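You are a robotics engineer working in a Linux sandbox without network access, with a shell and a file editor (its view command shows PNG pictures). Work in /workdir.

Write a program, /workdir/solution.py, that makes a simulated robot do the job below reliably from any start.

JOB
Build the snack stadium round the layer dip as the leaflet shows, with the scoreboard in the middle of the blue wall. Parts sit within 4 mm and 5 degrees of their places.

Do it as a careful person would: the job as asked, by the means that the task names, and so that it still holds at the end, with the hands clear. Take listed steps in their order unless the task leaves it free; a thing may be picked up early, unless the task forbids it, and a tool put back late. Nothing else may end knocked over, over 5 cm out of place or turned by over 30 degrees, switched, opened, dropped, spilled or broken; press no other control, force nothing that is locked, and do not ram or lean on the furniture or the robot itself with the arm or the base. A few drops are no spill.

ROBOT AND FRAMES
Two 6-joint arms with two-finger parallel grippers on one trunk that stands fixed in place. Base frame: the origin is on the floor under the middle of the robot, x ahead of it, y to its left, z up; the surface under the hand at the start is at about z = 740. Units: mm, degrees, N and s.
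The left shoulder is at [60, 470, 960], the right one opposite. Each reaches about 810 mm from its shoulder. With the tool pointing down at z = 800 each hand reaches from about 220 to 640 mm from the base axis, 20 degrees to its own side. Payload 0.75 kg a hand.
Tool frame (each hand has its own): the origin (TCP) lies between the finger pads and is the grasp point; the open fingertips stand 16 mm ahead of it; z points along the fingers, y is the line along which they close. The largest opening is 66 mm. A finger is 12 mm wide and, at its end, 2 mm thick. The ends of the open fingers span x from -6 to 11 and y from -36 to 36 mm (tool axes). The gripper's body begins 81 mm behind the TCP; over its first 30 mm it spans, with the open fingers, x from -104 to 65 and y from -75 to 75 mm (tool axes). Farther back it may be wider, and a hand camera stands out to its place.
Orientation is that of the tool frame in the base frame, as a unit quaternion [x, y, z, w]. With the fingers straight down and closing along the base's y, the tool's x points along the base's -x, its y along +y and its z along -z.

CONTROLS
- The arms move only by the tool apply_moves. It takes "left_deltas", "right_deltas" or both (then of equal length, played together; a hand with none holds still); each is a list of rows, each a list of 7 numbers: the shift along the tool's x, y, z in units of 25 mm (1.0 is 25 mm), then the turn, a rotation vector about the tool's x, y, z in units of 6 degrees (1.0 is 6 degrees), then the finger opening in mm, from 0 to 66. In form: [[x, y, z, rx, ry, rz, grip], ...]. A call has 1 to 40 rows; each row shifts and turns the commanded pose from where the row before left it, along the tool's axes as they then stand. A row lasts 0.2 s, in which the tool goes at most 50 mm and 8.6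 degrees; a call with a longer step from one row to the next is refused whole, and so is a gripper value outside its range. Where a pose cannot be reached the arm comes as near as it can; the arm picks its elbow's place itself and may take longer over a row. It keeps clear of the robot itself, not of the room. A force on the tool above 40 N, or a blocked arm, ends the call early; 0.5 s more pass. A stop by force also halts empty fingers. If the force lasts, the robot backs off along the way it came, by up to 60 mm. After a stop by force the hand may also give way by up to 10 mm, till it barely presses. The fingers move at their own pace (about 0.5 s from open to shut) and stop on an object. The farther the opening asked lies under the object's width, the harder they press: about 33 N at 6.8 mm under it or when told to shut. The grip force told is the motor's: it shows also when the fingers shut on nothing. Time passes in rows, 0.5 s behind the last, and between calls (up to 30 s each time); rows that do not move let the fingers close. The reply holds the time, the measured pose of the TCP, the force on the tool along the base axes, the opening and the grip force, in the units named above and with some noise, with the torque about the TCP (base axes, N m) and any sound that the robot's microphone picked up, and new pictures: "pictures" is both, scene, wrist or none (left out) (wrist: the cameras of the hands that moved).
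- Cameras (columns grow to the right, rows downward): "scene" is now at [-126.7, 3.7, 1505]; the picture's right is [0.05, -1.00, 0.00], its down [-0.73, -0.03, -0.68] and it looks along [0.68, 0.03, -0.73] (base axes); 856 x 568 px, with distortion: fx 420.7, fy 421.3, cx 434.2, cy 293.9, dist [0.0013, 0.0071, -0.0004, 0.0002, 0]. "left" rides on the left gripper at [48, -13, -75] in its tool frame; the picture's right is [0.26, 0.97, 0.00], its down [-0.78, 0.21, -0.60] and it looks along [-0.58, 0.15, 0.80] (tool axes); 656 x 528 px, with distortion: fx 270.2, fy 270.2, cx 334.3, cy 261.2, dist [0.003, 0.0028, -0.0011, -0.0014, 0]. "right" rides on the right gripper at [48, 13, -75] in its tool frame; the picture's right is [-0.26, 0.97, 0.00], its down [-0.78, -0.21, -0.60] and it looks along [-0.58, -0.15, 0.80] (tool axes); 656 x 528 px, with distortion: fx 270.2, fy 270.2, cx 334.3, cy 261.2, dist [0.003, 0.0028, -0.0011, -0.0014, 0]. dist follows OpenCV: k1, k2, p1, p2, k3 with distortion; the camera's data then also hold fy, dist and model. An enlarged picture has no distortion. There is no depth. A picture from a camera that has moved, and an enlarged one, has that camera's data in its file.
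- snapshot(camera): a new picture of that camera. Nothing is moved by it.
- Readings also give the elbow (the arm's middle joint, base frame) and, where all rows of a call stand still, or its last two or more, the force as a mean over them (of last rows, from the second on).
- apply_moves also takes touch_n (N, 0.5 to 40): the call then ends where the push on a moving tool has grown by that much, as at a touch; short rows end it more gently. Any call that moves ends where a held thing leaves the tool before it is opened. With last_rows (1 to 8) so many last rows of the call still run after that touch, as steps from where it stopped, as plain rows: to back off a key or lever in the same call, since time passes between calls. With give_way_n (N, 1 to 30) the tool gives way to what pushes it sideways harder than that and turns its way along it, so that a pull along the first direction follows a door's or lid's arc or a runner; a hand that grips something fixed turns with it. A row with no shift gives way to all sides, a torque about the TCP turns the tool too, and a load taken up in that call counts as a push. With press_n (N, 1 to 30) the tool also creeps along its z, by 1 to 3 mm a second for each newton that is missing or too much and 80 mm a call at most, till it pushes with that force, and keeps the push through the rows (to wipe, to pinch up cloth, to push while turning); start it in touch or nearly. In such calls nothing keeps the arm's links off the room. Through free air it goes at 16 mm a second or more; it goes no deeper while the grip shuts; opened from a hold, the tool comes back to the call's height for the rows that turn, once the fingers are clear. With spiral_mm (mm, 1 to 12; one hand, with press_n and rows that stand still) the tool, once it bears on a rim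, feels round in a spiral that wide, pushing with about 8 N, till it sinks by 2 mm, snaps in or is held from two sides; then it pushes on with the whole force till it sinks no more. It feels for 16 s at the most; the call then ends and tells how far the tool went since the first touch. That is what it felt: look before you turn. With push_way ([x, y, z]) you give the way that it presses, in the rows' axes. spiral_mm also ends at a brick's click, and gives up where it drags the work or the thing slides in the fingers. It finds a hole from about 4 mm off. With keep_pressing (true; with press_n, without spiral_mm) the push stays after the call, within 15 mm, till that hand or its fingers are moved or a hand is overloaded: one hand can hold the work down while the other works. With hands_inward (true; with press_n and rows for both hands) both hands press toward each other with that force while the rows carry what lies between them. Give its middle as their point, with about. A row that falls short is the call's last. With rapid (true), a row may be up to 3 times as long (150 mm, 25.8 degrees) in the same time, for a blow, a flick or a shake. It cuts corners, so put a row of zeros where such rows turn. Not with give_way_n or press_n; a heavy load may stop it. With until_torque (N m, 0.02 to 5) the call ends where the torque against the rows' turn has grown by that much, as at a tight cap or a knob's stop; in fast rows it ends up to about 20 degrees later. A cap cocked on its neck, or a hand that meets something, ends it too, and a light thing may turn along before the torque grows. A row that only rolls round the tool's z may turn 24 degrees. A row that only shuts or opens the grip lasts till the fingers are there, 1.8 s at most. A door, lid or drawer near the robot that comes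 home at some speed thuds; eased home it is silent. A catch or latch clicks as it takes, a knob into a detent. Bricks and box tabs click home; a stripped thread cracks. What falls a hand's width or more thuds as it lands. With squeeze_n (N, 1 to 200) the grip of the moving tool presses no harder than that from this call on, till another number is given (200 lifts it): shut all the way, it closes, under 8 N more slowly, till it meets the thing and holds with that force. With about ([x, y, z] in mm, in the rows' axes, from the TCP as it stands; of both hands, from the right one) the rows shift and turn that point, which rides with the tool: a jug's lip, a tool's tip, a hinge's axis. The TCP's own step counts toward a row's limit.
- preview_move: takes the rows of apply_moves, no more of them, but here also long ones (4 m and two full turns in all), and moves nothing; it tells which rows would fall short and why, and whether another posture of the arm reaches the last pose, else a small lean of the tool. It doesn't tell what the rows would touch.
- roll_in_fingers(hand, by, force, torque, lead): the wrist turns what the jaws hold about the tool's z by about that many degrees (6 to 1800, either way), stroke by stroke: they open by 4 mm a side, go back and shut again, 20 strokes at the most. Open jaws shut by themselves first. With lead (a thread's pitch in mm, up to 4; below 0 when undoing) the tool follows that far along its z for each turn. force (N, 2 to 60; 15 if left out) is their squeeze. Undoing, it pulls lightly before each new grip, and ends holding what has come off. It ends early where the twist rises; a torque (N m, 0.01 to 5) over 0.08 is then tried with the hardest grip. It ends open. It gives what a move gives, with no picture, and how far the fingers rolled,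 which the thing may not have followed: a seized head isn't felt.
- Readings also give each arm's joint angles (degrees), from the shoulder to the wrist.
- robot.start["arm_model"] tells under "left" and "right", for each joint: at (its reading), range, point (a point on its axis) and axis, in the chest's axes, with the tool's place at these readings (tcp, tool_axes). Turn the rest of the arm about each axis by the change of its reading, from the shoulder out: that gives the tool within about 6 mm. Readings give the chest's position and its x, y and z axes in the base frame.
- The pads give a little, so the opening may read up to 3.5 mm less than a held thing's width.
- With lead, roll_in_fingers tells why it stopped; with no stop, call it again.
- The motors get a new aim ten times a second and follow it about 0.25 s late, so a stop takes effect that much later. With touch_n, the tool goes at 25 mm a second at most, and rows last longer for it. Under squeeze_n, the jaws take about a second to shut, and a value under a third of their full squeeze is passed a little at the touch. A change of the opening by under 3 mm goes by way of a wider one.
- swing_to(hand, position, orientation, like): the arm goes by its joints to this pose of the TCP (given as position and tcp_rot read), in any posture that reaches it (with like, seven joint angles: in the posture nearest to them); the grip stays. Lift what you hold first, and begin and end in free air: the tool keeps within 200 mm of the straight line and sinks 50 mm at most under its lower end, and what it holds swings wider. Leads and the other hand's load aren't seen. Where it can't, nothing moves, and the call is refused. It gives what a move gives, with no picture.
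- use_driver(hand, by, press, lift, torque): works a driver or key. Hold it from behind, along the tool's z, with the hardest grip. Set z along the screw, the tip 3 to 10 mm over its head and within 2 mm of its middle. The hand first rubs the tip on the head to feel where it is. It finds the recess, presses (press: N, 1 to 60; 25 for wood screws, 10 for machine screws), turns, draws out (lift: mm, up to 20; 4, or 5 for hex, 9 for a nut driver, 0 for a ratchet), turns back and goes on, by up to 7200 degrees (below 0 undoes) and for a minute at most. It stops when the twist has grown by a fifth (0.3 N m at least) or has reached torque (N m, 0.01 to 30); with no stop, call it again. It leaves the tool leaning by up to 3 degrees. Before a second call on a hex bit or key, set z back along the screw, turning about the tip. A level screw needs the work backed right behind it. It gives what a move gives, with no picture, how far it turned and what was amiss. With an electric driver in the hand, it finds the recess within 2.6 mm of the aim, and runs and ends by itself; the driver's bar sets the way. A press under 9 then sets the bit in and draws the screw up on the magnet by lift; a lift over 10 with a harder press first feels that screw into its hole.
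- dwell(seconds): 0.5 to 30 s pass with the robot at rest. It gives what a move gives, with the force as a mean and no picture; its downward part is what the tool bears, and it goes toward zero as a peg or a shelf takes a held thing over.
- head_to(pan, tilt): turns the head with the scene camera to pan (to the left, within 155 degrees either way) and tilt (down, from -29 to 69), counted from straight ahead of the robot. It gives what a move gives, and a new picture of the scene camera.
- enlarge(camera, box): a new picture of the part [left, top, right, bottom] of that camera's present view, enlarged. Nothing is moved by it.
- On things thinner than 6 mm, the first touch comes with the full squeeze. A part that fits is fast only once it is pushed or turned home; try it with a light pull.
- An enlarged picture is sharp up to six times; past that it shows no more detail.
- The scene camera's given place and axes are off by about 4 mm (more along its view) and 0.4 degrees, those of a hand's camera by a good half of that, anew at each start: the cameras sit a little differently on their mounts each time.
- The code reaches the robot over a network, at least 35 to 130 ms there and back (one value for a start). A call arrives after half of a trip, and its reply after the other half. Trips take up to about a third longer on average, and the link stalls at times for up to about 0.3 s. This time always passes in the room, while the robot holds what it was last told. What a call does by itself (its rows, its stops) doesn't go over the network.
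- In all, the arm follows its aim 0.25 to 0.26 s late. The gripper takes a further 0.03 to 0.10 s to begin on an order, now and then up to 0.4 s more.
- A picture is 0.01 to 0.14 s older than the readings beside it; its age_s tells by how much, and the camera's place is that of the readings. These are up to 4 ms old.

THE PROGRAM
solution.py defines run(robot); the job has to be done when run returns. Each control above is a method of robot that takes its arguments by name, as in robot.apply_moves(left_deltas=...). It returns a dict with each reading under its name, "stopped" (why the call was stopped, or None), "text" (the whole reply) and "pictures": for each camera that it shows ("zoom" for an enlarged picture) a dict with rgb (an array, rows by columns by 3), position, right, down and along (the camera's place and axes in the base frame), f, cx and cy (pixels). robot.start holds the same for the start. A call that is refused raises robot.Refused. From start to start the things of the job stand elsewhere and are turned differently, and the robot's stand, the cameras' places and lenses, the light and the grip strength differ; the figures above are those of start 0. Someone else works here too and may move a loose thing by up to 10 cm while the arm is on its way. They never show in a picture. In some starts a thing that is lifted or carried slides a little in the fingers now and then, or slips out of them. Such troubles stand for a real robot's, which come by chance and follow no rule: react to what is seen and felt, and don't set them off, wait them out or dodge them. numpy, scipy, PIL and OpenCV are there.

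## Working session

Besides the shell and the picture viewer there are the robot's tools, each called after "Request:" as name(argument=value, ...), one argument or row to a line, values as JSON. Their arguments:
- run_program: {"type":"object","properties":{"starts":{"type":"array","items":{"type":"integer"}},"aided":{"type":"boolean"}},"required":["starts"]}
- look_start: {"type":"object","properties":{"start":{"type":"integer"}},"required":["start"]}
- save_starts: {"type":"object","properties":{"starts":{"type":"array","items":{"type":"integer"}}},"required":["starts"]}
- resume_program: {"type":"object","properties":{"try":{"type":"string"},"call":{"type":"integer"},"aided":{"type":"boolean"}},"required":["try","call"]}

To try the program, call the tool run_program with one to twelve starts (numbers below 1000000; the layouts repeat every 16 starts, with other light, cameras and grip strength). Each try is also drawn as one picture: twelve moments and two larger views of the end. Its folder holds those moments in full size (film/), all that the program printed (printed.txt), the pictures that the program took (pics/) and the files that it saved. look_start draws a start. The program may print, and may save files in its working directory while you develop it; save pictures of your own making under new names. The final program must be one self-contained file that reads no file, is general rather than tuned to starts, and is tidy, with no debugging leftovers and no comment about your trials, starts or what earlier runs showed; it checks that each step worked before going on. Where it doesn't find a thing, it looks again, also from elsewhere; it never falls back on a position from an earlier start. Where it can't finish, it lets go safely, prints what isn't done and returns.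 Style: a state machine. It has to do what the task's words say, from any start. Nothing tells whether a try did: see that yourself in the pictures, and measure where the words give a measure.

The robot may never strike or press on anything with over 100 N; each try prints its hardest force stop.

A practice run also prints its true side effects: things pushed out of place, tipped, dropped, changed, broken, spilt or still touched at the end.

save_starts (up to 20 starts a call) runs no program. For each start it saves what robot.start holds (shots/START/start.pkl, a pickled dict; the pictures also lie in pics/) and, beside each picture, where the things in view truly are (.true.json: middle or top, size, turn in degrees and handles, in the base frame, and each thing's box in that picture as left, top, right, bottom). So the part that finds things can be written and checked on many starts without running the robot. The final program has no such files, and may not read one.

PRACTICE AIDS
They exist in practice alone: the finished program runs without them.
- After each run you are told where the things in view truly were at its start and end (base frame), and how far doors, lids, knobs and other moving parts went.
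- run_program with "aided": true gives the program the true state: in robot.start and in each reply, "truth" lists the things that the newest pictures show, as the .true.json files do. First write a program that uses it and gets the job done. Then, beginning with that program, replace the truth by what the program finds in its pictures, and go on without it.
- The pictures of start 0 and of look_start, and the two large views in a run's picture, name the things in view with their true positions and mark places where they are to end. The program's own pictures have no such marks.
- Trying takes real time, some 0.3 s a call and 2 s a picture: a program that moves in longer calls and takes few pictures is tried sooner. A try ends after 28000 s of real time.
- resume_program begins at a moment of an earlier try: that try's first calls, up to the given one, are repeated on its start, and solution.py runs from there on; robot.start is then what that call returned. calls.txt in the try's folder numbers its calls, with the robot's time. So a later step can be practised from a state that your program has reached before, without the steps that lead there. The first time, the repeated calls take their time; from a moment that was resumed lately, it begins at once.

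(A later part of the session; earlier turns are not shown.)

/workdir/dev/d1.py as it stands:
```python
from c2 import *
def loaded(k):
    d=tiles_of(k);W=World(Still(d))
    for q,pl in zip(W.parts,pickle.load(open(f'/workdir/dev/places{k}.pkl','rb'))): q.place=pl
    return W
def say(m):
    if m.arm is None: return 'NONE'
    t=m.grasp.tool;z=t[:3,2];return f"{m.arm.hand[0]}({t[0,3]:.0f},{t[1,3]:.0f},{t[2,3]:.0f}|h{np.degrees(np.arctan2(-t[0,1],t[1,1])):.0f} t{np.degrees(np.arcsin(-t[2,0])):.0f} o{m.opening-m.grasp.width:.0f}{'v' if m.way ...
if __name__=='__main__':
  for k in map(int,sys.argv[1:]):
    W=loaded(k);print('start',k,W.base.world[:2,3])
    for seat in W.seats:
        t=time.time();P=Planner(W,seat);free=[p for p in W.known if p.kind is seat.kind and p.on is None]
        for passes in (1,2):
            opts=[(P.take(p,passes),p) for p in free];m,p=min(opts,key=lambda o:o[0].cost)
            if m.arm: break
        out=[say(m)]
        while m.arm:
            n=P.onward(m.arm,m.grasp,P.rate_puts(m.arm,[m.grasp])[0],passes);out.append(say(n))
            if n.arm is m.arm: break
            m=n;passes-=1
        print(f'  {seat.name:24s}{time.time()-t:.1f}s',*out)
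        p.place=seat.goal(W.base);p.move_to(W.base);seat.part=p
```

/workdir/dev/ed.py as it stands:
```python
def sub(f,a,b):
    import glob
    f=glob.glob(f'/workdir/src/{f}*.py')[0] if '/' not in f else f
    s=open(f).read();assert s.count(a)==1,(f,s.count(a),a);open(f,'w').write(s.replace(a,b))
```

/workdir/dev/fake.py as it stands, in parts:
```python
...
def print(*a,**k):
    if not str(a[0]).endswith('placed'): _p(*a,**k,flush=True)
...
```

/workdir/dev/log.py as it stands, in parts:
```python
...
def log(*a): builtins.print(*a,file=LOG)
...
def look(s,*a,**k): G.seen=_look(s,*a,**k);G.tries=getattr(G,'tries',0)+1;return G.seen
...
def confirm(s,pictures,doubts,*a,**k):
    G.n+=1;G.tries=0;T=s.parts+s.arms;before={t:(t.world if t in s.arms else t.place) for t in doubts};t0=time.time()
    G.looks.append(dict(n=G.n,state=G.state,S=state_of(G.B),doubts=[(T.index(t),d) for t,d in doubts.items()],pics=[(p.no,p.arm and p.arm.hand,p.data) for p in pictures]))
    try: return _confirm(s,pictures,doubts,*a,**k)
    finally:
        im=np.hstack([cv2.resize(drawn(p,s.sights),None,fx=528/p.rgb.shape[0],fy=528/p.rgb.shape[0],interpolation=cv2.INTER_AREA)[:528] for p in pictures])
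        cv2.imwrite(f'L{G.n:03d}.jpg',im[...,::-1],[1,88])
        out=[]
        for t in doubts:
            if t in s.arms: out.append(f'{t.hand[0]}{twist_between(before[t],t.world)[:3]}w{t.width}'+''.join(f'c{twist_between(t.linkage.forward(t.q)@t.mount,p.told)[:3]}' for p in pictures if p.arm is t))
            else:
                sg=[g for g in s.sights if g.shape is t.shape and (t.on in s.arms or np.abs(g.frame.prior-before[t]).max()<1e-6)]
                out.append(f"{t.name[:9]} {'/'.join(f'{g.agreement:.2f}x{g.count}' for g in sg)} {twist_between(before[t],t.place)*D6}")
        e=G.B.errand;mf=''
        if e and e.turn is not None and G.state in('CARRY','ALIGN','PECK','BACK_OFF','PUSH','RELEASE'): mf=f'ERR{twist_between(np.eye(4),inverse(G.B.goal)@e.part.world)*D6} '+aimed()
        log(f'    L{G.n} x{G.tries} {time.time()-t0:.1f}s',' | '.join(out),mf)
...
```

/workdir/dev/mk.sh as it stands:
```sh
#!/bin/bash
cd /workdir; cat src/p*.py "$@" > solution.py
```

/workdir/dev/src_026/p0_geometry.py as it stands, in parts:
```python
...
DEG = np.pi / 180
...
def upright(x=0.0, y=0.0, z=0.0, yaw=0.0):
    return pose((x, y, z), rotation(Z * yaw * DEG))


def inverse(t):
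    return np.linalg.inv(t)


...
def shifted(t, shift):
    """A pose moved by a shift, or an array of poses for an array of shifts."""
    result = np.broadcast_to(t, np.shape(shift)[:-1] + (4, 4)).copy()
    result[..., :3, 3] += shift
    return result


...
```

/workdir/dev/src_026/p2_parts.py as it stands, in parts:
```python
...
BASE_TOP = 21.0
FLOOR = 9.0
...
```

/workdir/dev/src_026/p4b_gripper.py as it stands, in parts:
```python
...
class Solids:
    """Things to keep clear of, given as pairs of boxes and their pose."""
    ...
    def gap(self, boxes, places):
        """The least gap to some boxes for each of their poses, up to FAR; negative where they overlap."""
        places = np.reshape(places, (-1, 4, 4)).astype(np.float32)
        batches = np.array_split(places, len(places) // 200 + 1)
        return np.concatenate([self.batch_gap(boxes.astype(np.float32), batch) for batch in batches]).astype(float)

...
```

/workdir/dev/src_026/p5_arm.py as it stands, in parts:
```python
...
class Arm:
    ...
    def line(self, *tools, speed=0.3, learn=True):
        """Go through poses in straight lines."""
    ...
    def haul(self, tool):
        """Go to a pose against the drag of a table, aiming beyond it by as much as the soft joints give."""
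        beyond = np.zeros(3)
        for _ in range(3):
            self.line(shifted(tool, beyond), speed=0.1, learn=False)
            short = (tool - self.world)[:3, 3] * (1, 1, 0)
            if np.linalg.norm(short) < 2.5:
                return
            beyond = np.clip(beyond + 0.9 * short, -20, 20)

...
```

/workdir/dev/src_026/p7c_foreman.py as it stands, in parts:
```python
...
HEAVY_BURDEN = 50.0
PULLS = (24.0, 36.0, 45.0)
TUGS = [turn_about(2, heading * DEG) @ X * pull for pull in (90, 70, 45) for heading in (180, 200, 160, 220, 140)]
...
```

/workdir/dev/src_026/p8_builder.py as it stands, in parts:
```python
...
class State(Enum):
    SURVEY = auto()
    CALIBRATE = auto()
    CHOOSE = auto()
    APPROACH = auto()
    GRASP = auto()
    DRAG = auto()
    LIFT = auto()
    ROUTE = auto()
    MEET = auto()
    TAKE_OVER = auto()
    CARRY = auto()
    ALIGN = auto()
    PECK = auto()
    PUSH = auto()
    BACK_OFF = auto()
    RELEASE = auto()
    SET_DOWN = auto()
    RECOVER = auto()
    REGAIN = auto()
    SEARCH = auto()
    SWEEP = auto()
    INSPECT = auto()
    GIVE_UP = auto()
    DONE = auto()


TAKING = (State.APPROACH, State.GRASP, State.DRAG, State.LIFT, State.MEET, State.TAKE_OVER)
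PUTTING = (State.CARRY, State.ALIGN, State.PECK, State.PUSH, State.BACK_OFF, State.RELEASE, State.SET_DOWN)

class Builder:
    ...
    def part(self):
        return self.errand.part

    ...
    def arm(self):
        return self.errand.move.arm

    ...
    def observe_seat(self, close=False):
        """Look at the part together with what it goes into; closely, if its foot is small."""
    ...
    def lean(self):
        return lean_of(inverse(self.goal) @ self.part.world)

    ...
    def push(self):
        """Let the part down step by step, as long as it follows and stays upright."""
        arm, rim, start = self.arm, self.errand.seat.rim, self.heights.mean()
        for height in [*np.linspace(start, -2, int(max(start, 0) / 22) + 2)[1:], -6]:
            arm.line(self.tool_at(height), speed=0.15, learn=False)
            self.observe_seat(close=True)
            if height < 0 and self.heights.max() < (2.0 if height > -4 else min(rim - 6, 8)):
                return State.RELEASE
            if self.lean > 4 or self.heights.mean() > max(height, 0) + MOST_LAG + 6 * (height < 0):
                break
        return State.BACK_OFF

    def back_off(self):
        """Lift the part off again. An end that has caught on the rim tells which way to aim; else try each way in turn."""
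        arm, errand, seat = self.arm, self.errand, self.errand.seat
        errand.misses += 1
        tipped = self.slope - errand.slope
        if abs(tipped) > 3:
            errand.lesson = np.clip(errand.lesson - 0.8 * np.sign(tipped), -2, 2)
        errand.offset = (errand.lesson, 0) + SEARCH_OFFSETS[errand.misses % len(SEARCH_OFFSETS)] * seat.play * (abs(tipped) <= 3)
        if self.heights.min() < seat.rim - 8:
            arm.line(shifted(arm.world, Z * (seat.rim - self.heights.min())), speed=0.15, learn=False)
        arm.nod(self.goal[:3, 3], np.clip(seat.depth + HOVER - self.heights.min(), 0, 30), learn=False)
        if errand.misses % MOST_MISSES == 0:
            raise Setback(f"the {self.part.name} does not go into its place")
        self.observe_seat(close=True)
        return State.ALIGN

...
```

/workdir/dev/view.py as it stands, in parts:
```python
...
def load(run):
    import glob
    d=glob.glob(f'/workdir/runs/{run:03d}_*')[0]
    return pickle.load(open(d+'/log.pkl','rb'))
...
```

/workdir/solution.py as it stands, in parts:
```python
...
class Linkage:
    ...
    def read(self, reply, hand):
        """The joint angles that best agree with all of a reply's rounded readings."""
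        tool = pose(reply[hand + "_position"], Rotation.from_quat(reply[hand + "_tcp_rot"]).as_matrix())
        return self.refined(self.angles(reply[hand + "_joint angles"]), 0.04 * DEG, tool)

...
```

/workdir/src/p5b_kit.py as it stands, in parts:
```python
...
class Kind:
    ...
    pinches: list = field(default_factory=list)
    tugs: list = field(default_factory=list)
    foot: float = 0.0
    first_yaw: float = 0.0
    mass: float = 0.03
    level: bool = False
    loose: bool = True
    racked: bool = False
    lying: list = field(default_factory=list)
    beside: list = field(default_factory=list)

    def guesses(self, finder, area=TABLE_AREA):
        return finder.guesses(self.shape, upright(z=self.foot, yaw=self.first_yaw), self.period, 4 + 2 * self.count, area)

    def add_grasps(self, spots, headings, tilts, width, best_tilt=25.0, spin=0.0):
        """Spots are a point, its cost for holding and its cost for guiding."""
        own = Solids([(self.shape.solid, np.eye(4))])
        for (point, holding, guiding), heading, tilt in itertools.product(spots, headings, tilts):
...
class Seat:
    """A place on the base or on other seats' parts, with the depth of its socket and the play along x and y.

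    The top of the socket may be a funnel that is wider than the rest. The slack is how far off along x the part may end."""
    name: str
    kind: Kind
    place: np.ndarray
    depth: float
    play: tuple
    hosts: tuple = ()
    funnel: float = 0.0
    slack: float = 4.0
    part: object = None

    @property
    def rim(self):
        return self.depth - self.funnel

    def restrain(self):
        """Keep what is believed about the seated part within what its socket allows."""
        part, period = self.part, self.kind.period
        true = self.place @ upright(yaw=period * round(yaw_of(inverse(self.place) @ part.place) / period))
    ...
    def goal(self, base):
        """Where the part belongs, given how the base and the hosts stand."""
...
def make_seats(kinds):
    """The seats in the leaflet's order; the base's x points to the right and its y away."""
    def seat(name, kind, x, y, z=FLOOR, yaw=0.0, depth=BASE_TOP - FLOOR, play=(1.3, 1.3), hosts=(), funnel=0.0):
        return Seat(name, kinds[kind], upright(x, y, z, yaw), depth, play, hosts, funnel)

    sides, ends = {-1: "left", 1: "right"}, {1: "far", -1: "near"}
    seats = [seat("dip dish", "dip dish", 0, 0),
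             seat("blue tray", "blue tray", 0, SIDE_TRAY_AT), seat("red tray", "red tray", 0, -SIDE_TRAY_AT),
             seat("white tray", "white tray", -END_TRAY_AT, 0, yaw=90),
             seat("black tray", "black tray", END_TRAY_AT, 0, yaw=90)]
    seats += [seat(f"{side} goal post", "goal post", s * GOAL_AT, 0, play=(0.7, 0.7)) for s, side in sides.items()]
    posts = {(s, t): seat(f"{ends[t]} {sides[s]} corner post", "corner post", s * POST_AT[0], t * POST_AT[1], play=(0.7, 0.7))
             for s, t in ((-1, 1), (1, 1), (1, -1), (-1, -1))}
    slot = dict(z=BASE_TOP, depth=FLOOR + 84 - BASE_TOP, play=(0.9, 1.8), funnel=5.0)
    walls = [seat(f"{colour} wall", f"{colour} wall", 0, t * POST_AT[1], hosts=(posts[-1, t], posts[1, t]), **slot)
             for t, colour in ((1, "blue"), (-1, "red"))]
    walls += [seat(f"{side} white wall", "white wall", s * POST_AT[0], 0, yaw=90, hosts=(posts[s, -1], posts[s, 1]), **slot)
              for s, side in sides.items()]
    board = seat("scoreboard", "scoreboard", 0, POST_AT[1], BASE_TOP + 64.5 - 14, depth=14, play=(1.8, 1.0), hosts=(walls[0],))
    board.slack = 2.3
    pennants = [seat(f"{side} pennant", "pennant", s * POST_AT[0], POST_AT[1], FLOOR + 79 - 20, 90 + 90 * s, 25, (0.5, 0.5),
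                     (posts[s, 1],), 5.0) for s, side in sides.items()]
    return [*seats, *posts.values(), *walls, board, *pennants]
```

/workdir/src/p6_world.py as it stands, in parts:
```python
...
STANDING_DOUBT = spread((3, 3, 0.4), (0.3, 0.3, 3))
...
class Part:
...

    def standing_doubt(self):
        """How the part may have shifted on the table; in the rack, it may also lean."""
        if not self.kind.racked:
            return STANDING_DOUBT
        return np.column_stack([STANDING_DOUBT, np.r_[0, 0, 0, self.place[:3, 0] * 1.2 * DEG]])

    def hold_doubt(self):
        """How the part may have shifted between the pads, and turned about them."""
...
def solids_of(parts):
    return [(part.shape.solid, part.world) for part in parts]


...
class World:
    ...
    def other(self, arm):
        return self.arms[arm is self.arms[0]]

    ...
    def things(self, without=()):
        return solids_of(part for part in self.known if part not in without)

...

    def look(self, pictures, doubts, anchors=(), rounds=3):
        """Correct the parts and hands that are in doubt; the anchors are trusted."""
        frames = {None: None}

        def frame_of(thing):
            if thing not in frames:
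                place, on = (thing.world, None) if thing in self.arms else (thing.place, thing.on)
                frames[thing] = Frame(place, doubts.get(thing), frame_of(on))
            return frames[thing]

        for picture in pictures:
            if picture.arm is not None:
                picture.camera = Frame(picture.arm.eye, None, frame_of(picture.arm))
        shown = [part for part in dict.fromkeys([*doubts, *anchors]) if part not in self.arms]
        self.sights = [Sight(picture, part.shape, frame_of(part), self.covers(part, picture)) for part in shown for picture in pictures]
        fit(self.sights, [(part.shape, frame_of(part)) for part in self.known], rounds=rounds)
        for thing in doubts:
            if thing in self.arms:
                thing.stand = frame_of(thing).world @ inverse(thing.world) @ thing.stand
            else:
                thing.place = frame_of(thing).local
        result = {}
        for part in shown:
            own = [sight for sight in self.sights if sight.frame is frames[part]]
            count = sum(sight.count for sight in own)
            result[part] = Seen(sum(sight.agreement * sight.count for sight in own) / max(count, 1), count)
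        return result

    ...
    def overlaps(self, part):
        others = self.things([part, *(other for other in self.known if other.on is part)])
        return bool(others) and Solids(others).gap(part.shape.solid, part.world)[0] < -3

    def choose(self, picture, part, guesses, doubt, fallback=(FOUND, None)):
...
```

```bash
cd /workdir/runs; ls -d 026*; awk '/ERRAND scoreboard/{f=1} /ERRAND pennant/{f=0} f' 026_start95/log.txt | grep -v "^      [lr] n0" | cut -c1-250 | sed -e 's/ | blue wall.*ERR/ ERR/' -e 's/ | base.*ERR/ ERR/' | head -120
```

```text
026_start39
026_start44
026_start45
026_start52
026_start79
026_start95
ERRAND scoreboard[721. 279.]->aside cpu2 l(26,8,49|h-120 t35 o16z)14.5 pinch
  APPROACH call 231 t371 real 787
      l n20 miss [ 0.3  0.7  0.9  0.1 -0.5 -0. ] F [1.3, -0.9, 3.9] 
    L34 x1 0.1s scoreboar 0.92x260/0.83x260 [ 0.1  0.1  0.1 -0.   0.3 -0.1] | l[ 0.7  0.5 -0.4]w64.0c[-0.  0. -0.] 
  GRASP call 236 t378 real 797
      l n8 miss [ 0.9 -0.1 -0.  -0.2  0.1 -0.1] F [-18.9, 4.7, 2.8] 
    L35 x1 0.1s scoreboar 0.94x240/0.82x207 [-0.2 -0.1  0.1 -0.1 -0.5  0.2] | l[ 0.2 -0.2 -0.2]w64.0c[-0.  0. -0.] 
      l n4 miss [ 0.7  0.3 -0.1  0.2  0.2 -0.2] F [24.2, -5.5, -6.6] 
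      l n7 miss [ 0.2  1.2  1.1 -0.2 -0.1 -0.1] F [-18.8, 4.5, 4.0] 
      l n3 miss [ 0.4  0.8  0.5 -0.2 -0.1 -0.1] F [-10.6, 1.9, 3.6] 
  DRAG call 243 t388 real 810
      l n2 miss [ 0.1 -0.   0.  -0.  -0.  -0. ] F [-17.2, 3.8, 3.4] 
      l n9 miss [ 1.   0.3 -0.7  0.1 -0.1  0.4] F [20.3, -5.2, -4.8] 
      l n20 miss [-1.6  0.6 -0.4  0.3  0.4  0.1] F [9.3, 5.2, 4.6] 
    L36 x1 0.1s scoreboar 0.90x260 [16.5 -3.9  0.   0.   0.   4.6] 
  CHOOSE call 249 t398 real 824
ERRAND dip dish[ 406. -325.]->dip dish cpu1 r(72,0,57|h90 t10 o16v)1.7
  APPROACH call 249 t398 real 825
      r n31 miss [ 0.1  0.7  1.4 -0.  -0.1  0.2] F [1.7, 1.1, 4.7] 
    L37 x1 0.1s dip dish 0.87x260/0.85x260 [-1.6 -0.8 -0.1  0.1  0.2 -1.4] | r[ 0.1  0.3 -0.3]w20.4c[-0.1 -0.   0. ] 
  GRASP call 254 t408 real 838
      r n7 miss [-0.6 -1.2  0.9  0.1 -0.3 -0.3] F [-0.4, -0.7, 3.3] 
    L38 x1 0.1s dip dish 0.82x259/0.85x260 [ 0.2  0.  -0.2  0.  -0.1 -0.1] | r[-0.  -0.1 -0.3]w20.4c[-0.  0.  0.] 
      r n3 miss [-1.3 -0.8 -1.6 -0.2  0.5 -0.1] F [-9.0, -4.1, 1.7] 
      r n3 miss [-0.2 -0.7 -0.8 -0.1  0.3  0.1] F [-0.3, -0.6, -7.0] 
      r n7 miss [0.9 0.6 0.4 0.  0.2 0.1] F [2.0, 0.3, 4.2] 
  LIFT call 261 t416 real 849
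      r n8 miss [-2.4  0.2 -1.4 -0.2  0.5  0.1] F [1.6, 0.5, -13.6] 
    L39 x2 0.2s dip dish 0.85x241/0.90x260 [ 1.4 -9.  13.4 10.1 -0.2 -0.1] | r[-0.   0.2  1.1]w6.6c[-0.1 -0.   0. ] 
  ROUTE call 264 t418 real 856
   route r(75,0,59|h92 t10 o16v)2.3 [482.  -12.4 749. ]
  CARRY call 264 t418 real 856
      r n46 miss [ 1.2  0.3 -0.6 -0.2 -0.4  0.4] F [-6.5, -5.4, -3.6] 
    L40 x3 0.5s dip dish 0.88x238/0.93x260 [ 1.  -0.3  0.1  0.   1.  -0.4] ERR[ -0.2   1.4 140.5  -0.8  -0.3   0.9] 
      r n14 miss [ 1.6 -1.8 -0.8 -0.1 -0.2 -0.2] F [-8.0, -7.6, -2.1] 
    L41 x2 0.4s dip dish 0.89x248/0.93x260 [-0.  -0.1 -0.   0.2 -0.1 -0.1] ERR[ 1.7  2.3 23.9  0.2 -0.  -0.2] 
  ALIGN call 272 t434 real 890
      r n4 miss [ 1.3  1.4  3.1  0.4 -0.3  0.1] F [0.5, 0.2, 0.8] h14.2 a0.95
    L42 x3 0.5s dip dish 0.89x249/0.94x260 [ 0.  -0.   0.1  0.1 -0.  -0. ] ERR[-2.6  3.  22.   0.7  0.6  0.1] h11.3 a0.72
  PECK call 276 t438 real 901
      r n2 miss [-0.1  0.5  2.2  0.3 -0.2 -0. ] F [-5.6, -5.6, -1.8] h-4.5 a0.60
    L43 x3 0.4s dip dish 0.88x253/0.93x260 [ 0.2 -0.1 -0.2 -0.   0.2 -0. ] ERR[ 0.6 -0.9  6.5 -0.1 -0.3  0.2] h-5.1 a0.60
  PUSH call 279 t439 real 907
      r n4 miss [ 0.5  0.9  3.5  0.1 -0.   0.1] F [-0.1, -0.2, 1.4] h-10.2 a2.91
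    L44 x3 0.6s dip dish 0.89x246/0.93x260 [-0.  -0.   0.1  0.1 -0.2 -0.1] ERR[-1.1  0.4  2.  -0.1  0.1  0.1] h-9.8 a2.88
      r n4 miss [ 0.8  1.   6.3  0.3 -0.1  0. ] F [-3.2, -3.6, 6.9] h-11.0 a3.39
    L45 x3 0.5s dip dish 0.89x247/0.94x260 [ 0.4 -0.1  0.1  0.1  0.4 -0.1] ERR[-1.2  0.4  0.7 -0.3  0.2  0.1] h-10.8 a3.15
  RELEASE call 285 t443 real 921
      r n9 miss [-0.9  0.2 -2.   0.1  0.5 -0.3] F [3.0, 1.3, -6.5] 
    L46 x1 0.1s dip dish 0.86x260/0.93x260 [-1.   0.5  0.4 -0.6 -0.  -0. ] ERR[-1.   0.5  0.4 -0.6 -0.  -0. ] 
>>> dip dish: placed
  CHOOSE call 290 t448 real 931
ERRAND blue tray[ 585. -324.]->blue tray cpu1 r(-60,0,43|h-0 t30 o10v)16.2
  APPROACH call 290 t448 real 932
      r n21 miss [ 0.6 -1.   2.5  0.3  0.1 -0. ] F [0.9, -0.2, 3.7] 
    L47 x1 0.1s blue tray 0.81x178/0.95x260 [ 0.   0.3  0.4  0.1 -0.4 -0.2] | r[ 0.9 -1.   0.3]w55.6c[-0.1  0.   0. ] 
  GRASP call 295 t457 real 943
      r n8 miss [ 0.6  1.   1.5  0.  -0.1 -0.2] F [3.0, -0.8, 3.5] 
    L48 x1 0.1s blue tray 0.84x220/0.95x260 [-0.   0.1 -0.  -0.1 -0.  -0.1] | r[-0.4  0.2 -0.8]w55.6c[-0.  0.  0.] 
      r n3 miss [-0.2  1.   0.3  0.2 -0.1  0. ] F [-11.4, 1.3, 2.2] 
      r n6 miss [ 1.5 -0.1  2.4 -0.2 -0.6  0.1] F [-1.4, -0.3, 3.8] 
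      r n3 miss [ 0.2  0.3 -0.3 -0.  -0.  -0.1] F [-5.4, 0.9, 3.2] 
  LIFT call 302 t465 real 954
      r n8 miss [ 0.5  0.9  0.2  0.4  0.3 -0.4] F [1.6, 1.5, -8.2] 
    L49 x1 0.1s blue tray 0.83x221/0.96x260 [ 0.8  0.3 -0.3  0.1 -0.  -0.2] | r[ 0.3 -0.4  0.2]w45.2c[-0.  0.  0.] 
  ROUTE call 305 t467 real 961
   route r(-60,0,43|h-0 t30 o4z)8.5 [566.2 -16.4 749. ]
  CARRY call 305 t467 real 961
      r n19 miss [ 0.4  1.4 -0.1  0.3 -0.  -0.2] F [2.4, 0.5, 2.0] 
    L50 x1 0.1s blue tray 0.86x211/0.99x260 [ 0.1 -0.  -0.1  0.   0.1 -0.1] ERR[ -2.8   5.1 142.3  -0.1  -0.1  -0.2] 
      r n13 miss [-0.8 -0.9  0.5 -0.  -0.1  0.1] F [-0.5, -1.1, 2.3] 
    L51 x1 0.1s blue tray 0.84x219/0.91x260 [ 0.3 -0.3  0.   0.5  0.1 -0.2] ERR[ 0.3  0.1 24.8 -0.5  0.1 -0.1] 
  ALIGN call 312 t476 real 980
      r n4 miss [-0.2  0.4  0.2 -0.   0.3 -0.1] F [-4.5, -2.0, 1.8] h9.5 a0.44
    L52 x1 0.1s blue tray 0.84x211/0.90x260 [ 0.  0. -0. -0.  0.  0.] ERR[ 2.8 -1.5 21.  -0.4 -0.4 -0.1] h9.7 a1.09
      r n2 miss [-0.4 -0.2  1.5  0.  -0.   0.2] F [4.7, 4.1, -8.6] h11.4 a2.04
      r n2 miss [ 0.7  0.   2.1  0.1 -0.4  0.2] F [-0.7, -0.2, 2.7] h13.4 a0.14
    L53 x1 0.3s blue tray 0.84x213/0.92x260 [-0.1 -0.   0.1  0.  -0.  -0.1] ERR[ 2.8 -2.8 24.3 -0.9 -0.5  0.1] h13.5 a0.69
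  PECK call 321 t484 real 999
      r n2 miss [ 1.6 -1.9  1.2  0.4 -0.4 -0.1] F [-8.5, -4.4, 3.5] h-5.8 a1.33
    L54 x1 0.1s blue tray 0.80x195/0.93x202 [ 0.2  0.2 -0.  -0.2  0.1  0.1] ERR[-0.9  0.9  6.1  0.1  0.1  0.1] h-5.7 a0.65
  PUSH call 324 t486 real 1005
      r n4 miss [ 0.7 -0.3  3.7  0.2 -0.1  0. ] F [0.3, -2.4, 5.1] h-9.7 a2.93
    L55 x1 0.1s blue tray 0.79x204/0.98x198 [ 0.   0.   0.  -0.1  0.1  0.2] ERR[ 0.7 -0.9  1.8  0.1 -0.2 -0. ] h-9.9 a2.92
      r n4 miss [ 1.8  0.4  7.2  0.5 -0.1  0.1] F [-2.0, -3.4, 9.3] h-9.5 a3.91
    L56 x1 0.1s blue tray 0.77x194/0.98x198 [ 0.4  0.1  0.2 -0.   0.4 -0. ] ERR[ 1.1 -1.2  1.4 -0.1 -0.   0.1] h-10.4 a3.40
  RELEASE call 330 t489 real 1016
      r n9 miss [ 0.8  0.  -0.1  0.1 -0.3  0.1] F [16.2, 8.4, -4.7] 
    L57 x1 0.2s blue tray 0.79x207/0.98x260 [-0.9  1.1  1.6  0.2 -0.1 -0. ] ERR[ 0.9 -1.1  1.6 -0.2  0.1 -0. ] 
>>> blue tray: placed
  CHOOSE call 335 t494 real 1026
ERRAND red tray[ 519. -332.]->red tray cpu2 r(0,0,39|h-0 t10 o16z)4.7
  APPROACH call 335 t494 real 1028
      r n14 miss [-0.5 -2.7 -1.6 -0.2  0.3 -0.1] F [1.5, 0.2, 4.4] 
    L58 x1 0.1s red tray 0.96x141/0.95x260 [-0.1  0.   0.1  0.   0.   0. ] | r[ 1.1 -0.3 -0.2]w62.2c[-0.  0.  0.] 
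  GRASP call 340 t503 real 1039
      r n8 miss [-0.2  1.1 -0.   0.1  0.2 -0. ] F [1.7, -0.5, 4.0] 
    L59 x1 0.1s red tray 0.97x134/0.94x260 [ 0.2  0.   0.   0.  -0.1  0. ] | r[ 0.1 -0.6 -0.7]w62.2c[-0.  0.  0.] 
      r n3 miss [-0.2  0.6  1.5 -0.   0.  -0.1] F [12.4, 2.4, -6.0] 
      r n3 miss [-1.5 -0.2 -1.7 -0.2  0.   0. ] F [-6.4, -0.5, 3.0] 
      r n7 miss [-1.8 -0.1 -1.2 -0.3  0.2 -0.2] F [-2.6, -1.6, 3.7] 
      r n3 miss [-2.4  0.4 -2.2 -0.1  0.4 -0.3] F [-8.4, -1.8, 2.2] 
      r n3 miss [-1.5  0.5  0.1 -0.1  0.1 -0.2] F [9.2, 2.1, -5.4] 
  LIFT call 349 t513 real 1055
      r n8 miss [-0.9 -1.  -0.2 -0.1  0.1 -0.2] F [2.2, 0.6, -8.4] 
    L60 x1 0.1s red tray 0.92x132/0.95x260 [-0.3 -0.1  0.3  0.2  0.1 -0.3] | r[ 0.2 -1.1  0.4]w45.4c[-0.  0.  0.] 
  ROUTE call 352 t516 real 1061
   route r(0,0,39|h-0 t10 o4v)4.0 [398.3  -7.6 749. ]
  CARRY call 352 t516 real 1061
      r n21 miss [ 0.   0.7 -3.1 -0.3  0.1  0.2] F [-12.7, -16.1, -4.6] 
    L61 x1 0.1s red tray 0.95x123/0.94x260 [ 0.3  0.1 -0.  -0.2 -0.1 -0. ] ERR[ -0.    0.1 138.8   0.4   0.2   0.2] 
      r n13 miss [-0.   0.2  1.   0.   0.3 -0.1] F [-6.2, -6.9, 1.9] 
    L62 x1 0.1s red tray 0.93x126/0.91x241 [ 0.4 -0.1 -0.3  0.   0.1 -0. ] ERR[ 0.5  0.3 25.3  0.1  0.  -0.1] 
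  ALIGN call 359 t525 real 1080
      r n4 miss [ 1.3  0.6  3.1  0.1 -0.1 -0.1] F [-1.2, -2.1, 3.1] h13.2 a0.69
    L63 x1 0.1s red tray 0.93x132/0.96x233 [-0.5  0.3 -0.1 -0.5 -0.1  0.1] ERR[ 3.5 -1.1 20.4 -0.2 -0.8 -0. ] h9.8 a1.04
    L64 x1 0.1s red tray 0.93x132/0.96x232 [-0.1  0.   0.  -0.   0.   0. ] ERR[ 2.3 -1.6 19.7 -0.4 -0.5  0. ] h8.6 a0.23
  PECK call 370 t540 real 1107
      r n2 miss [ 0.6  0.1  3.7  0.4 -0.2 -0.1] F [0.8, 0.5, 2.4] h-2.9 a0.28
    L65 x1 0.2s red tray 0.95x132/0.96x161 [ 0.1 -0.1  0.2  0.1  0.2 -0. ] ERR[-0.9  0.6  8.2  0.1  0.5 -0.1] h-2.9 a0.41
```

```bash
cd /workdir/runs; for s in 95 79; do echo == $s; awk '/ERRAND scoreboard.*->scoreboard/{f=1} /ERRAND pennant/{f=0} f' 026_start$s/log.txt | grep -E "^ERRAND|PUSH|PECK|RELEASE|>>>|ERR\[|route" | sed -e 's/ x[0-9] .*ERR/ ERR/' | cut -c1-100 | awk '/CARRY|ALIGN/{a=1} /PECK/{a=0} !a' | grep -B2 -A1 -E "RELEASE|ERRAND" | head -40; done
```

```text
== 95
ERRAND scoreboard[756. 286.]->scoreboard cpu0 l(28,0,36|h180 t40 o16v)18.0
   route r(-42,0,47|h-0 t60 o16z)16.7 [428.8 -83.1 899.1]
--
    L235 ERR[ 1.9  0.   2.3 -0.  -0.1 -0.6] h-11.6 a2.59
    L236 ERR[ 2.1  0.2  2.3 -0.3 -0.5 -0.2] h-11.3 a2.05
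  RELEASE call 1194 t1535 real 3049
    L237 ERR[ 1.7 -0.4  2.3 -1.  -0.2  0.1] 
>>> RELEASE: the scoreboard does not sit in its place
ERRAND scoreboard[603. -16.]->scoreboard cpu0 r(-28,0,47|h-0 t65 o16v)14.3
   route r(-28,0,47|h-0 t65 o16v)7.2 [602.7 -18.1 811.5]
--
    L248 ERR[ 0.3  0.7  2.3 -1.  -0.3 -0.5] h-11.3 a1.77
    L249 ERR[ 0.8  1.   2.5 -0.5 -0.4 -0.5] h-11.1 a1.38
  RELEASE call 1258 t1597 real 3173
    L250 ERR[ 2.8 -0.2  0.9  0.6 -0.4  0.3] 
>>> RELEASE: the scoreboard does not sit in its place
ERRAND scoreboard[603. -15.]->scoreboard cpu0 r(-42,0,47|h-0 t60 o16z)16.9
   route r(-42,0,47|h-0 t60 o16v)10.4 [602.6 -18.  811.5]
--
  PUSH call 1306 t1645 real 3264
    L259 ERR[ 1.4 -0.6  1.   0.5 -0.1 -1.5] h-12.8 a4.15
  RELEASE call 1309 t1647 real 3271
    L260 ERR[ 2.3 -0.6  1.1 -0.5 -0.4 -0.1] 
>>> RELEASE: the scoreboard does not sit in its place
ERRAND scoreboard[603. -16.]->scoreboard cpu0 r(-42,0,47|h-0 t65 o16v)23.9
   route r(-42,0,47|h-0 t65 o16v)18.0 [602.6 -18.  811.5]
--
    L269 ERR[ 0.8  0.   1.9  0.3  0.2 -0.8] h-12.0 a2.84
    L270 ERR[ 1.6  0.5  1.8  0.2 -0.7 -0.4] h-11.6 a2.00
  RELEASE call 1366 t1704 real 3386
    L271 ERR[ 1.5  0.3  1.2  0.3 -0.2  0.1] 
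== 79
ERRAND scoreboard[763. 271.]->scoreboard cpu0 l(28,0,36|h180 t50 o16z)16.6
   route r(-28,0,47|h-0 t60 o16z)15.0 [430.   90.  898.9]
--
    L239 ERR[ 3.1 -1.2  3.4 -0.1 -0.9 -0.7] h-9.9 a3.45
    L240 ERR[ 4.3 -1.   0.9  0.9 -0.6 -0.9] h-12.5 a3.94
  RELEASE call 1195 t1572 real 3084
    L241 ERR[ 4.4 -0.6  0.8  0.2 -0.1 -0.5] 
>>> RELEASE: the scoreboard does not sit in its place
ERRAND scoreboard[609. -15.]->scoreboard cpu0 r(-42,0,47|h-0 t60 o16z)7.6
   route r(-42,0,47|h-0 t60 o16v)3.4 [608.1 -19.8 811.5]
--
  PUSH call 1254 t1632 real 3196
    L253 ERR[ 1.5 -0.9  1.  -0.3 -0.9 -0.6] h-12.3 a3.57
  RELEASE call 1257 t1634 real 3203
    L254 ERR[ 1.8 -0.4  1.1 -0.1 -0.2  0.1] 
```

```bash
cd /workdir/dev; export OMP_NUM_THREADS=1; grep -n "anchors\|\.look(" *.py | cut -c1-160 | head; cat > e.py <<'EOF'
from ed import sub
sub('p6','''    def standing_doubt(self):
        """How the part may have shifted on the table; in the rack, it may also lean."""
        if not self.kind.racked:
            return STANDING_DOUBT
        return np.column_stack([STANDING_DOUBT, np.r_[0, 0, 0, self.place[:3, 0] * 1.2 * DEG]])

''','')
sub('p7c','PULLS = (24.0, 36.0, 45.0)','PULLS = (24.0, 36.0, 43.0)')
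sub('p5_','''        for _ in range(3):
            self.line(shifted(tool, beyond)''','''        for _ in range(4):
            self.line(shifted(tool, beyond)''')
sub('p5_','beyond + 0.9 * short','beyond + 0.6 * short')
sub('p5b','    lying: list = field(default_factory=list)\n','')
sub('p6','''    def look(self, pictures, doubts, anchors=(), rounds=3):
        """Correct the parts and hands that are in doubt; the anchors are trusted."""''','''    def look(self, pictures, doubts, rounds=3):
        """Correct the parts and hands that are in doubt."""''')
sub('p6','[part for part in dict.fromkeys([*doubts, *anchors]) if part not in self.arms]','[part for part in doubts if part not in self.arms]')
sub('p6','''        others = self.things([part, *(other for other in self.known if other.on is part)])
        return bool(others) and Solids(others).gap(part.shape.solid, part.world)[0] < -3
''','''        """Whether a part would stand in another, or touch one of its own kind, which is then the same one seen twice."""
        others = [other for other in self.known if other is not part and other.on is not part]
        twins = [other for other in others if other.kind is part.kind]
        return any(group and Solids(solids_of(group)).gap(part.shape.solid, part.world)[0] < least
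                   for group, least in ((others, -3), (twins, 2)))
''')
sub('p5b','''    The top of the socket may be a funnel that is wider than the rest. The slack is how far off along x the part may end."""''',
'''    The top of the socket may be a funnel that is wider than the rest. The slack is how far off along x the part may seem to end.
    A part that slides along x in its seat has to be centred by sight."""''')
sub('p5b','''    slack: float = 4.0
''','''    slack: float = 4.0
    slides: bool = False
''')
sub('p5b','''depth=BASE_TOP - FLOOR, play=(1.3, 1.3), hosts=(), funnel=0.0):
        return Seat(name, kinds[kind], upright(x, y, z, yaw), depth, play, hosts, funnel)''','''depth=BASE_TOP - FLOOR, play=(1.3, 1.3), **more):
        return Seat(name, kinds[kind], upright(x, y, z, yaw), depth, play, **more)''')
sub('p5b','play=(0.9, 1.8), funnel=5.0)','play=(0.9, 1.8), funnel=5.0, slack=np.inf)')
sub('p5b','''depth=14, play=(1.8, 1.0), hosts=(walls[0],))
    board.slack = 2.3
''','''depth=14, play=(1.8, 1.0),
                 hosts=(walls[0],), slack=2.3, slides=True)
''')
sub('p5b','''                     (posts[s, 1],), 5.0) for s''','''                     hosts=(posts[s, 1],), funnel=5.0) for s''')
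sub('p8','''    PUSH = auto()
''','''    PUSH = auto()
    CENTRE = auto()
''')
sub('p8','State.PUSH, State.BACK_OFF','State.PUSH, State.CENTRE, State.BACK_OFF')
sub('p8','''min(rim - 6, 8)):
                return State.RELEASE''','''min(rim - 6, 8)):
                return State.CENTRE if self.errand.seat.slides else State.RELEASE''')
sub('p8','''    def back_off(self):''','''    def centre(self):
        """Slide the part along what it rides on, till it is in the middle."""
        for _ in range(3):
            off = (inverse(self.goal) @ self.part.world)[0, 3]
            if abs(off) < 1.2:
                break
            self.arm.line(shifted(self.arm.world, -off * self.goal[:3, 0]), speed=0.1, learn=False)
            self.observe_seat(close=True)
        return State.RELEASE

    def back_off(self):''')
sub('/workdir/dev/log.py',"'BACK_OFF','PUSH','RELEASE'","'BACK_OFF','PUSH','CENTRE','RELEASE'")
EOF
python3 e.py && ./mk.sh && grep -n "State\b\|traced\|push" fake.py | head; grep -n "def gap" -A22 ../src/p4b_gripper.py
```

```text
e6.py:29:            if s.trials(L,p,lambda:w.world@upright(0,0,50.5),14,[(0,0),(0,1.5),(0,-1.5),(0,0,2),(0,0)],extra=ex,anchors=[]): s.leave(L,p,34,None)
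fake.py:44:def _look(s,pictures,doubts,anchors=(),rounds=3):
h3.py:21:        W.look(P,{p:spread((2,2,0.01 if seated else 5),(.5,.5,2)),a:HAND_DOUBT,W.base:spread((.5,.5,0),(0,0,.1))},anchors=[W.holder])
xlib.py:63:    def look(s,tag,a,part,doubt,extra={},scene=True,anchors=None,focus=None):
xlib.py:67:        r=W.look(ps,{a:HAND_DOUBT,part:doubt,**extra},[s.base] if anchors is None else anchors)
xlib.py:73:        a.assume(a.errors);a.grip=opening;s.go(a,shifted(p.world@G,Z*55));s.look('hover',a,p,doubt)
xlib.py:76:        a.line(shifted(a.world,Z*lift),.2);s.look('lifted',a,p,spread(2,2))
xlib.py:83:    def trials(s,a,p,goal,depth,offs,press=10,width=4,anchors=None,extra={},up=50,focus=None):
xlib.py:88:            a.line(tgt(12));s.look('high',a,p,spread(1.5,1.5),extra,anchors=anchors,focus=focus)
xlib.py:90:            s.spiral(a,press,width);print('   kin err',s.err(p,goal()));s.look('after',a,p,spread(2,3),extra,anchors=anchors,focus=focus);e=s.err(p,g
73:def traced(name):
76:        s.state=State[name.upper()];t=time.time();r=old(s);t=time.time()-t;e=s.errand
77:        if name=='choose' and r is State.APPROACH: print(f'\n  {s.robot.t:4.0f} {e.part.name}{e.part.world[:2,3].round()}->{e.seat.name if e.seat else "drag%s"%(twist_between(e.part.world,e.end)*[1,1,1,57,57,57])[[0,1,5]].round() if e.end is not None else "aside"} [{t:.0f}s]',say(e.move),'pinch' if e.move.grasp.squared else '',end=' ')
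79:        if name=='inspect' or (name=='choose' and UPTO and e.seat and UPTO in e.seat.name): return State.DONE
82:for st in State:
83:    if st is not State.DONE: traced(st.name.lower())
59:    def gap(self, boxes, places):
60-        """The least gap to some boxes for each of their poses, up to FAR; negative where they overlap."""
61-        places = np.reshape(places, (-1, 4, 4)).astype(np.float32)
62-        batches = np.array_split(places, len(places) // 200 + 1)
63-        return np.concatenate([self.batch_gap(boxes.astype(np.float32), batch) for batch in batches]).astype(float)
64-
65-    def offsets(self, points, chosen):
66-        """From the middles of the chosen solids to points, in each solid's axes; and the squared distances from the solids."""
67-        into = self.axes[chosen].transpose(1, 0, 2).reshape(3, -1)
68-        offsets = (points.reshape(-1, 3) @ into).reshape(*points.shape[:-1], len(chosen), 3) - self.middle[chosen]
69-        outside = np.maximum(np.abs(offsets) - self.half[chosen], 0)
70-        return offsets, outside ** 2 @ np.ones(3, np.float32)
71-
72-    def batch_gap(self, boxes, places):
73-        """Separating axes, for the pairs of boxes that cheaper tests leave over."""
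74-        half, result = np.ptp(boxes, axis=1) / 2, np.full(len(places), FAR, np.float32)
75-        middles = boxes.mean(1) @ places[:, :3, :3].transpose(0, 2, 1) + places[:, None, :3, 3]
76-        radii = np.linalg.norm(half, axis=1) + FAR
77-        reach = (np.linalg.norm(boxes.mean(1) - boxes.mean((0, 1)), axis=1) + radii).max()
78-        near = np.flatnonzero((self.offsets(middles.mean(1), np.arange(len(self.half)))[1] < reach ** 2).any(0))
79-        offsets, distances = self.offsets(middles, near)
80-        which, mine, theirs = np.nonzero(distances < radii[:, None] ** 2)
81-        turn = (self.axes[near].transpose(0, 2, 1) @ places[:, None, :3, :3])[which, theirs]
```

```bash
cd /workdir/dev; export OMP_NUM_THREADS=1; sed -n 40,60p fake.py | cut -c1-200; cat > t.py <<'EOF'
import json,glob,numpy as np,itertools
for k in range(16):
    f=glob.glob(f'/workdir/shots/{k}/**/*scene*.true.json',recursive=True)
    if not f: continue
    T=json.load(open(f[0]));T=T if isinstance(T,list) else T.get('things',T)
    if k==0: print(str(T)[:400])
    try:
        P=[np.array(t.get('middle',t.get('top'))[:2]) for t in T if 'corner' in t['name']]
        print(k,len(P),round(min(np.linalg.norm(a-b) for a,b in itertools.combinations(P,2))),end=' | ')
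    except Exception as e: print(k,e)
EOF
python3 t.py; (SEED=3 timeout 500 python3 fk.py 15 2>&1 | tail -32 | cut -c1-190)
```

```text
                ln=max(lean_of(t@c.place) for t in tools)
                if ln>3: print('   !! lean',ln)
        return s.reply()
Arm.band=lambda s,q:np.zeros((2,6))
def _look(s,pictures,doubts,anchors=(),rounds=3):
    return {p:Seen(1,100) for p in doubts if p not in s.arms}
World.look=_look
def _hp(s,a): s.robot.pics+=1
World.hand_picture=World.scene_picture=_hp
World.close_up=lambda s,*a:None
World.locate_camera=lambda s,a:[0]
Arm.calibrate=lambda s,v:s.assume(s.errors+1e-9)
World.find_hold=lambda s,p:True
World.take_stock=lambda s,f:None
def _find_base(s,f):
    for q,pl in zip(s.parts,pickle.load(open(f'/workdir/dev/places{s.robot.k}.pkl','rb'))): q.place=SHIFT@pl
import os
SEED=int(os.environ.get('SEED',0));RNG=np.random.default_rng(SEED);SHIFT=upright(*RNG.normal(size=2)*(4,4)*bool(SEED))
def _cal(s,v): s.assume(s.errors+1e-9+bool(SEED)*RNG.normal(size=26)*ERROR_SIZES*np.r_[np.full(6,.5),np.zeros(12),np.full(6,.4),0,0])
Arm.calibrate=_cal
_haul=Arm.haul
[{'name': 'stadium base', 'centre': [480.0, -55.0, 750.0], 'size': [370.0, 284.0, 21.0], 'yaw': -90.0, 'tilt': 0, 'foot_top_z': [740.0, 761.0], 'box': [387, 276, 569, 385]}, {'name': 'layer dip dish', 'centre': [341.0, -340.0, 770.0], 'size': [150.0, 90.0, 60.0], 'yaw': -92.0, 'tilt': 0, 'foot_top_z': [740.0, 800.0], 'box': [577, 355, 668, 409]}, {'name': 'red snack tray', 'centre': [465.0, -425.0
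0 'NoneType' object is not subscriptable
1 'NoneType' object is not subscriptable
2 'NoneType' object is not subscriptable
3 'NoneType' object is not subscriptable
4 'NoneType' object is not subscriptable
5 'NoneType' object is not subscriptable
6 'NoneType' object is not subscriptable
7 'NoneType' object is not subscriptable
8 'NoneType' object is not subscriptable
9 'NoneType' object is not subscriptable
10 'NoneType' object is not subscriptable
11 'NoneType' object is not subscriptable
12 'NoneType' object is not subscriptable
13 'NoneType' object is not subscriptable
14 'NoneType' object is not subscriptable
15 'NoneType' object is not subscriptable
   !! near TAKE_OVER left blue wall hand 0.6 cargo 9.0
[0s] r(100,0,58|h180 t30 o16v)6.6  
   830 red wall[562. 463.]->red wall [1s] l(0,0,58|h180 t10 o16z)1.0  [0s] l(0,0,58|h180 t10 o16z)0.0     !! near CARRY left corner post hand 25.0 cargo -1.0
   !! near ALIGN left corner post hand 25.0 cargo -2.7
   !! near RELEASE left red wall hand 0.3 cargo 9.0
   !! near RELEASE left red wall hand 0.2 cargo 9.0

   871 white wall[558. 391.]->left white wall [27s] l(0,0,58|h180 t10 o16v)1.2  [0s] l(0,0,58|h180 t10 o16v)0.0  
   907 white wall[556. 355.]->right white wall [14s] l(60,0,50|h-0 t-20 o16z)13.3  [0s] r(-20,0,58|h-0 t30 o16z)11.8     !! near TAKE_OVER left white wall hand 0.4 cargo 9.0
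   !! near TAKE_OVER left white wall hand 0.5 cargo 9.0
[0s] r(-20,0,58|h-0 t30 o16v)0.5  
   978 scoreboard[745. 275.]->scoreboard [1s] l(28,0,36|h180 t40 o16v)14.7     !! near GRASP left scoreboard hand -1.9 cargo 9.0
   !! near GRASP left scoreboard hand -2.4 cargo 9.0
[0s] r(-28,0,47|h-0 t55 o16z)13.7     !! near TAKE_OVER left scoreboard hand -0.1 cargo 9.0
   !! near TAKE_OVER left scoreboard hand -0.1 cargo 9.0
[0s] r(-28,0,47|h-0 t55 o16z)1.9  
  1044 pennant[655. 221.]->left pennant [4s] l(0,0,55|h22 t50 o10z)3.1     !! near GRASP left pennant hand 0.0 cargo 9.0
   !! near GRASP left pennant hand -5.9 cargo 9.0
   !! near GRASP left pennant hand -7.2 cargo 9.0
   !! near GRASP left pennant hand -0.5 cargo 9.0
   !! near LIFT left pennant hand -0.4 cargo 9.0
[0s] l(0,0,55|h22 t50 o16z)0.6     !! near ALIGN left corner post hand 25.0 cargo -0.4
   !! near RELEASE left pennant hand -3.6 cargo 9.0
   !! near RELEASE left pennant hand -4.4 cargo 9.0

  1080 pennant[606. 223.]->right pennant [3s] l(0,0,86|h-0 t20 o16z)22.8     !! near GRASP left pennant hand -1.3 cargo 9.0
   !! near GRASP left pennant hand -1.5 cargo 9.0
[0s] r(0,0,46|h-22 t90 o16z)21.2  [0s] r(0,0,46|h-22 t90 o16z)8.4     !! near PUSH right corner post hand 0.9 cargo 9.0
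   !! near RELEASE right corner post hand 0.9 cargo 9.0
The stadium is built.

== 15 seats 18 sim 1152 calls 513 pics 484 cpu 131
```

```bash
cd /workdir/dev; export OMP_NUM_THREADS=1; sed -i "s/t.get('middle',t.get('top'))/t['centre']/" t.py; python3 t.py | tail -n +2; echo; cat > e.py <<'EOF'
import ast,collections,re
s=open('/workdir/solution.py').read();T=ast.parse(s)
loads=collections.Counter()
for n in ast.walk(T):
    if isinstance(n,ast.Name) and isinstance(n.ctx,ast.Load): loads[n.id]+=1
    if isinstance(n,ast.Attribute) and isinstance(n.ctx,ast.Load): loads[n.attr]+=1
    if isinstance(n,ast.AugAssign): pass
states=set(x.lower() for x in re.findall(r'(\w+) = auto',s))
for n in ast.walk(T):
    if isinstance(n,(ast.FunctionDef,ast.ClassDef)) and not loads[n.name] and n.name not in states and not n.name.startswith('__'): print('def',n.name,n.lineno)
    if isinstance(n,ast.Name) and isinstance(n.ctx,ast.Store) and not loads[n.id] and n.id!='_': print('name',n.id,n.lineno)
    if isinstance(n,ast.Attribute) and isinstance(n.ctx,ast.Store) and not loads[n.attr]: print('attr',n.attr,n.lineno)
    if isinstance(n,(ast.Import,ast.ImportFrom)):
        for a in n.names:
            if not loads[a.asname or a.name]: print('import',a.name)
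    if isinstance(n,ast.FunctionDef):
        used={m.id for m in ast.walk(n) if isinstance(m,ast.Name) and isinstance(m.ctx,ast.Load)}
        for a in n.args.args:
            if a.arg not in used and a.arg!='self': print('arg',n.name,a.arg)
        for m in ast.walk(n):
            if isinstance(m,ast.Name) and isinstance(m.ctx,ast.Store) and m.id not in used and m.id!='_': print('local',n.name,m.id,m.lineno)
print(max(map(len,s.splitlines())),len(s.splitlines()))
EOF
python3 e.py; grep -n "#" ../solution.py | grep -v "# ------" | cut -c1-170; grep -n "\.sights" ../solution.py; head -30 ../solution.py
```

```text
0 4 81 | 1 4 81 | 2 4 115 | 3 4 161 | 4 4 175 | 5 4 170 | 6 4 74 | 7 4 171 | 8 4 62 | 9 4 91 | 10 4 57 | 11 4 202 | 12 4 164 | 13 4 195 | 14 4 99 | 15 4 108 | 
def on_plane 408
attr limits 771
141 3049
14:# Poses: 4 x 4 matrices, millimetres
98:# Shapes: boxes that hide and collide, and sample points on the edges to be seen
213:# Kinds of edges: between two faces, the same where only one face shows, along a round bar, round a flat patch, round a hollow.
216:# Colours after white balance: log(red / green), log(blue / green), their tolerances,
217:# and the range of brightness against the table's white.
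348:# Vision: fit the poses of known shapes, and of cameras, to the edges in pictures
646:# Search: find a shape anywhere on the table
738:# The arms' kinematics
836:# The gripper's outline, in the tool's frame, and gaps between boxes
842:# Sections through a finger: z, its range in x, and its range in y outside the pad.
931:# An arm: its calibration, its friction and its moves
934:# Expected sizes of the joints' offsets, their sag for each N m, the camera's slip on its mount,
935:# the shift and tilt of the arm's stand, and the errors in the two long links.
942:# Fine work needs a well bent elbow. So does a load: near full stretch the joints' friction reads as a great force.
947:# For each joint: its friction, and its sag for each N m of the arm's own weight and of a load.
952:# A dying oscillation, its size for each joint, and how widely the joint's rest after it scatters.
1229:# The kit: kinds of parts, how to hold them, and the seats that the leaflet shows
1427:# What is believed about the things on the table, and how looks correct it
1585:    # Pictures
1636:    # Correcting and finding
1843:# Travel: clear paths through free air
1948:# Planning: which hand takes a part, by which grasp, and where the other takes it over
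2125:# Errands: what to do next, so that every part and every seat is within reach
2253:    # Bringing the far seats within reach
2284:    # Bringing the far parts within reach
2411:# Aiming a held part at its socket
2450:# The state machine
2469:# Where a hand looks for lost parts from: its place, to its own side, and its heading.
2472:# Views of the base for calibrating an arm: heading, tilt, distance and the aim's offset to the arm's side.
2536:    # What the states share
2649:    # Getting ready
2703:    # Taking a part
2747:            # A part that has turned this far is held by its very edge: leave it there and grasp it anew.
2828:    # Seating a part
2945:    # When things go wrong, and at the end
1534:        self.sights = []
1658:        self.sights = [Sight(picture, part.shape, frame_of(part), self.covers(part, picture)) for part in shown for picture in pictures]
1659:        fit(self.sights, [(part.shape, frame_of(part)) for part in self.known], rounds=rounds)
1667:            own = [sight for sight in self.sights if sight.frame is frames[part]]
1689:                best = shares, self.beliefs(doubts), self.sights
1694:        shares, outcome, self.sights = best
"""Builds the snack stadium with two arms, guided by the head and hand cameras."""

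import copy
import itertools
from dataclasses import dataclass, field, replace
from enum import Enum, auto

import cv2
import numpy as np
from scipy.optimize import least_squares
from scipy.spatial.transform import Rotation

# ---------------------------------------------------------------------------
# Poses: 4 x 4 matrices, millimetres
# ---------------------------------------------------------------------------

X, Y, Z = np.eye(3)
DEG = np.pi / 180


def unit(v):
    return v / np.maximum(np.linalg.norm(v, axis=-1, keepdims=True), 1e-12)


def rotation(vector):
    return cv2.Rodrigues(np.asarray(vector, float))[0]


def rotation_vector(matrix):
    skew = np.array([matrix[2, 1] - matrix[1, 2], matrix[0, 2] - matrix[2, 0], matrix[1, 0] - matrix[0, 1]]) / 2
```

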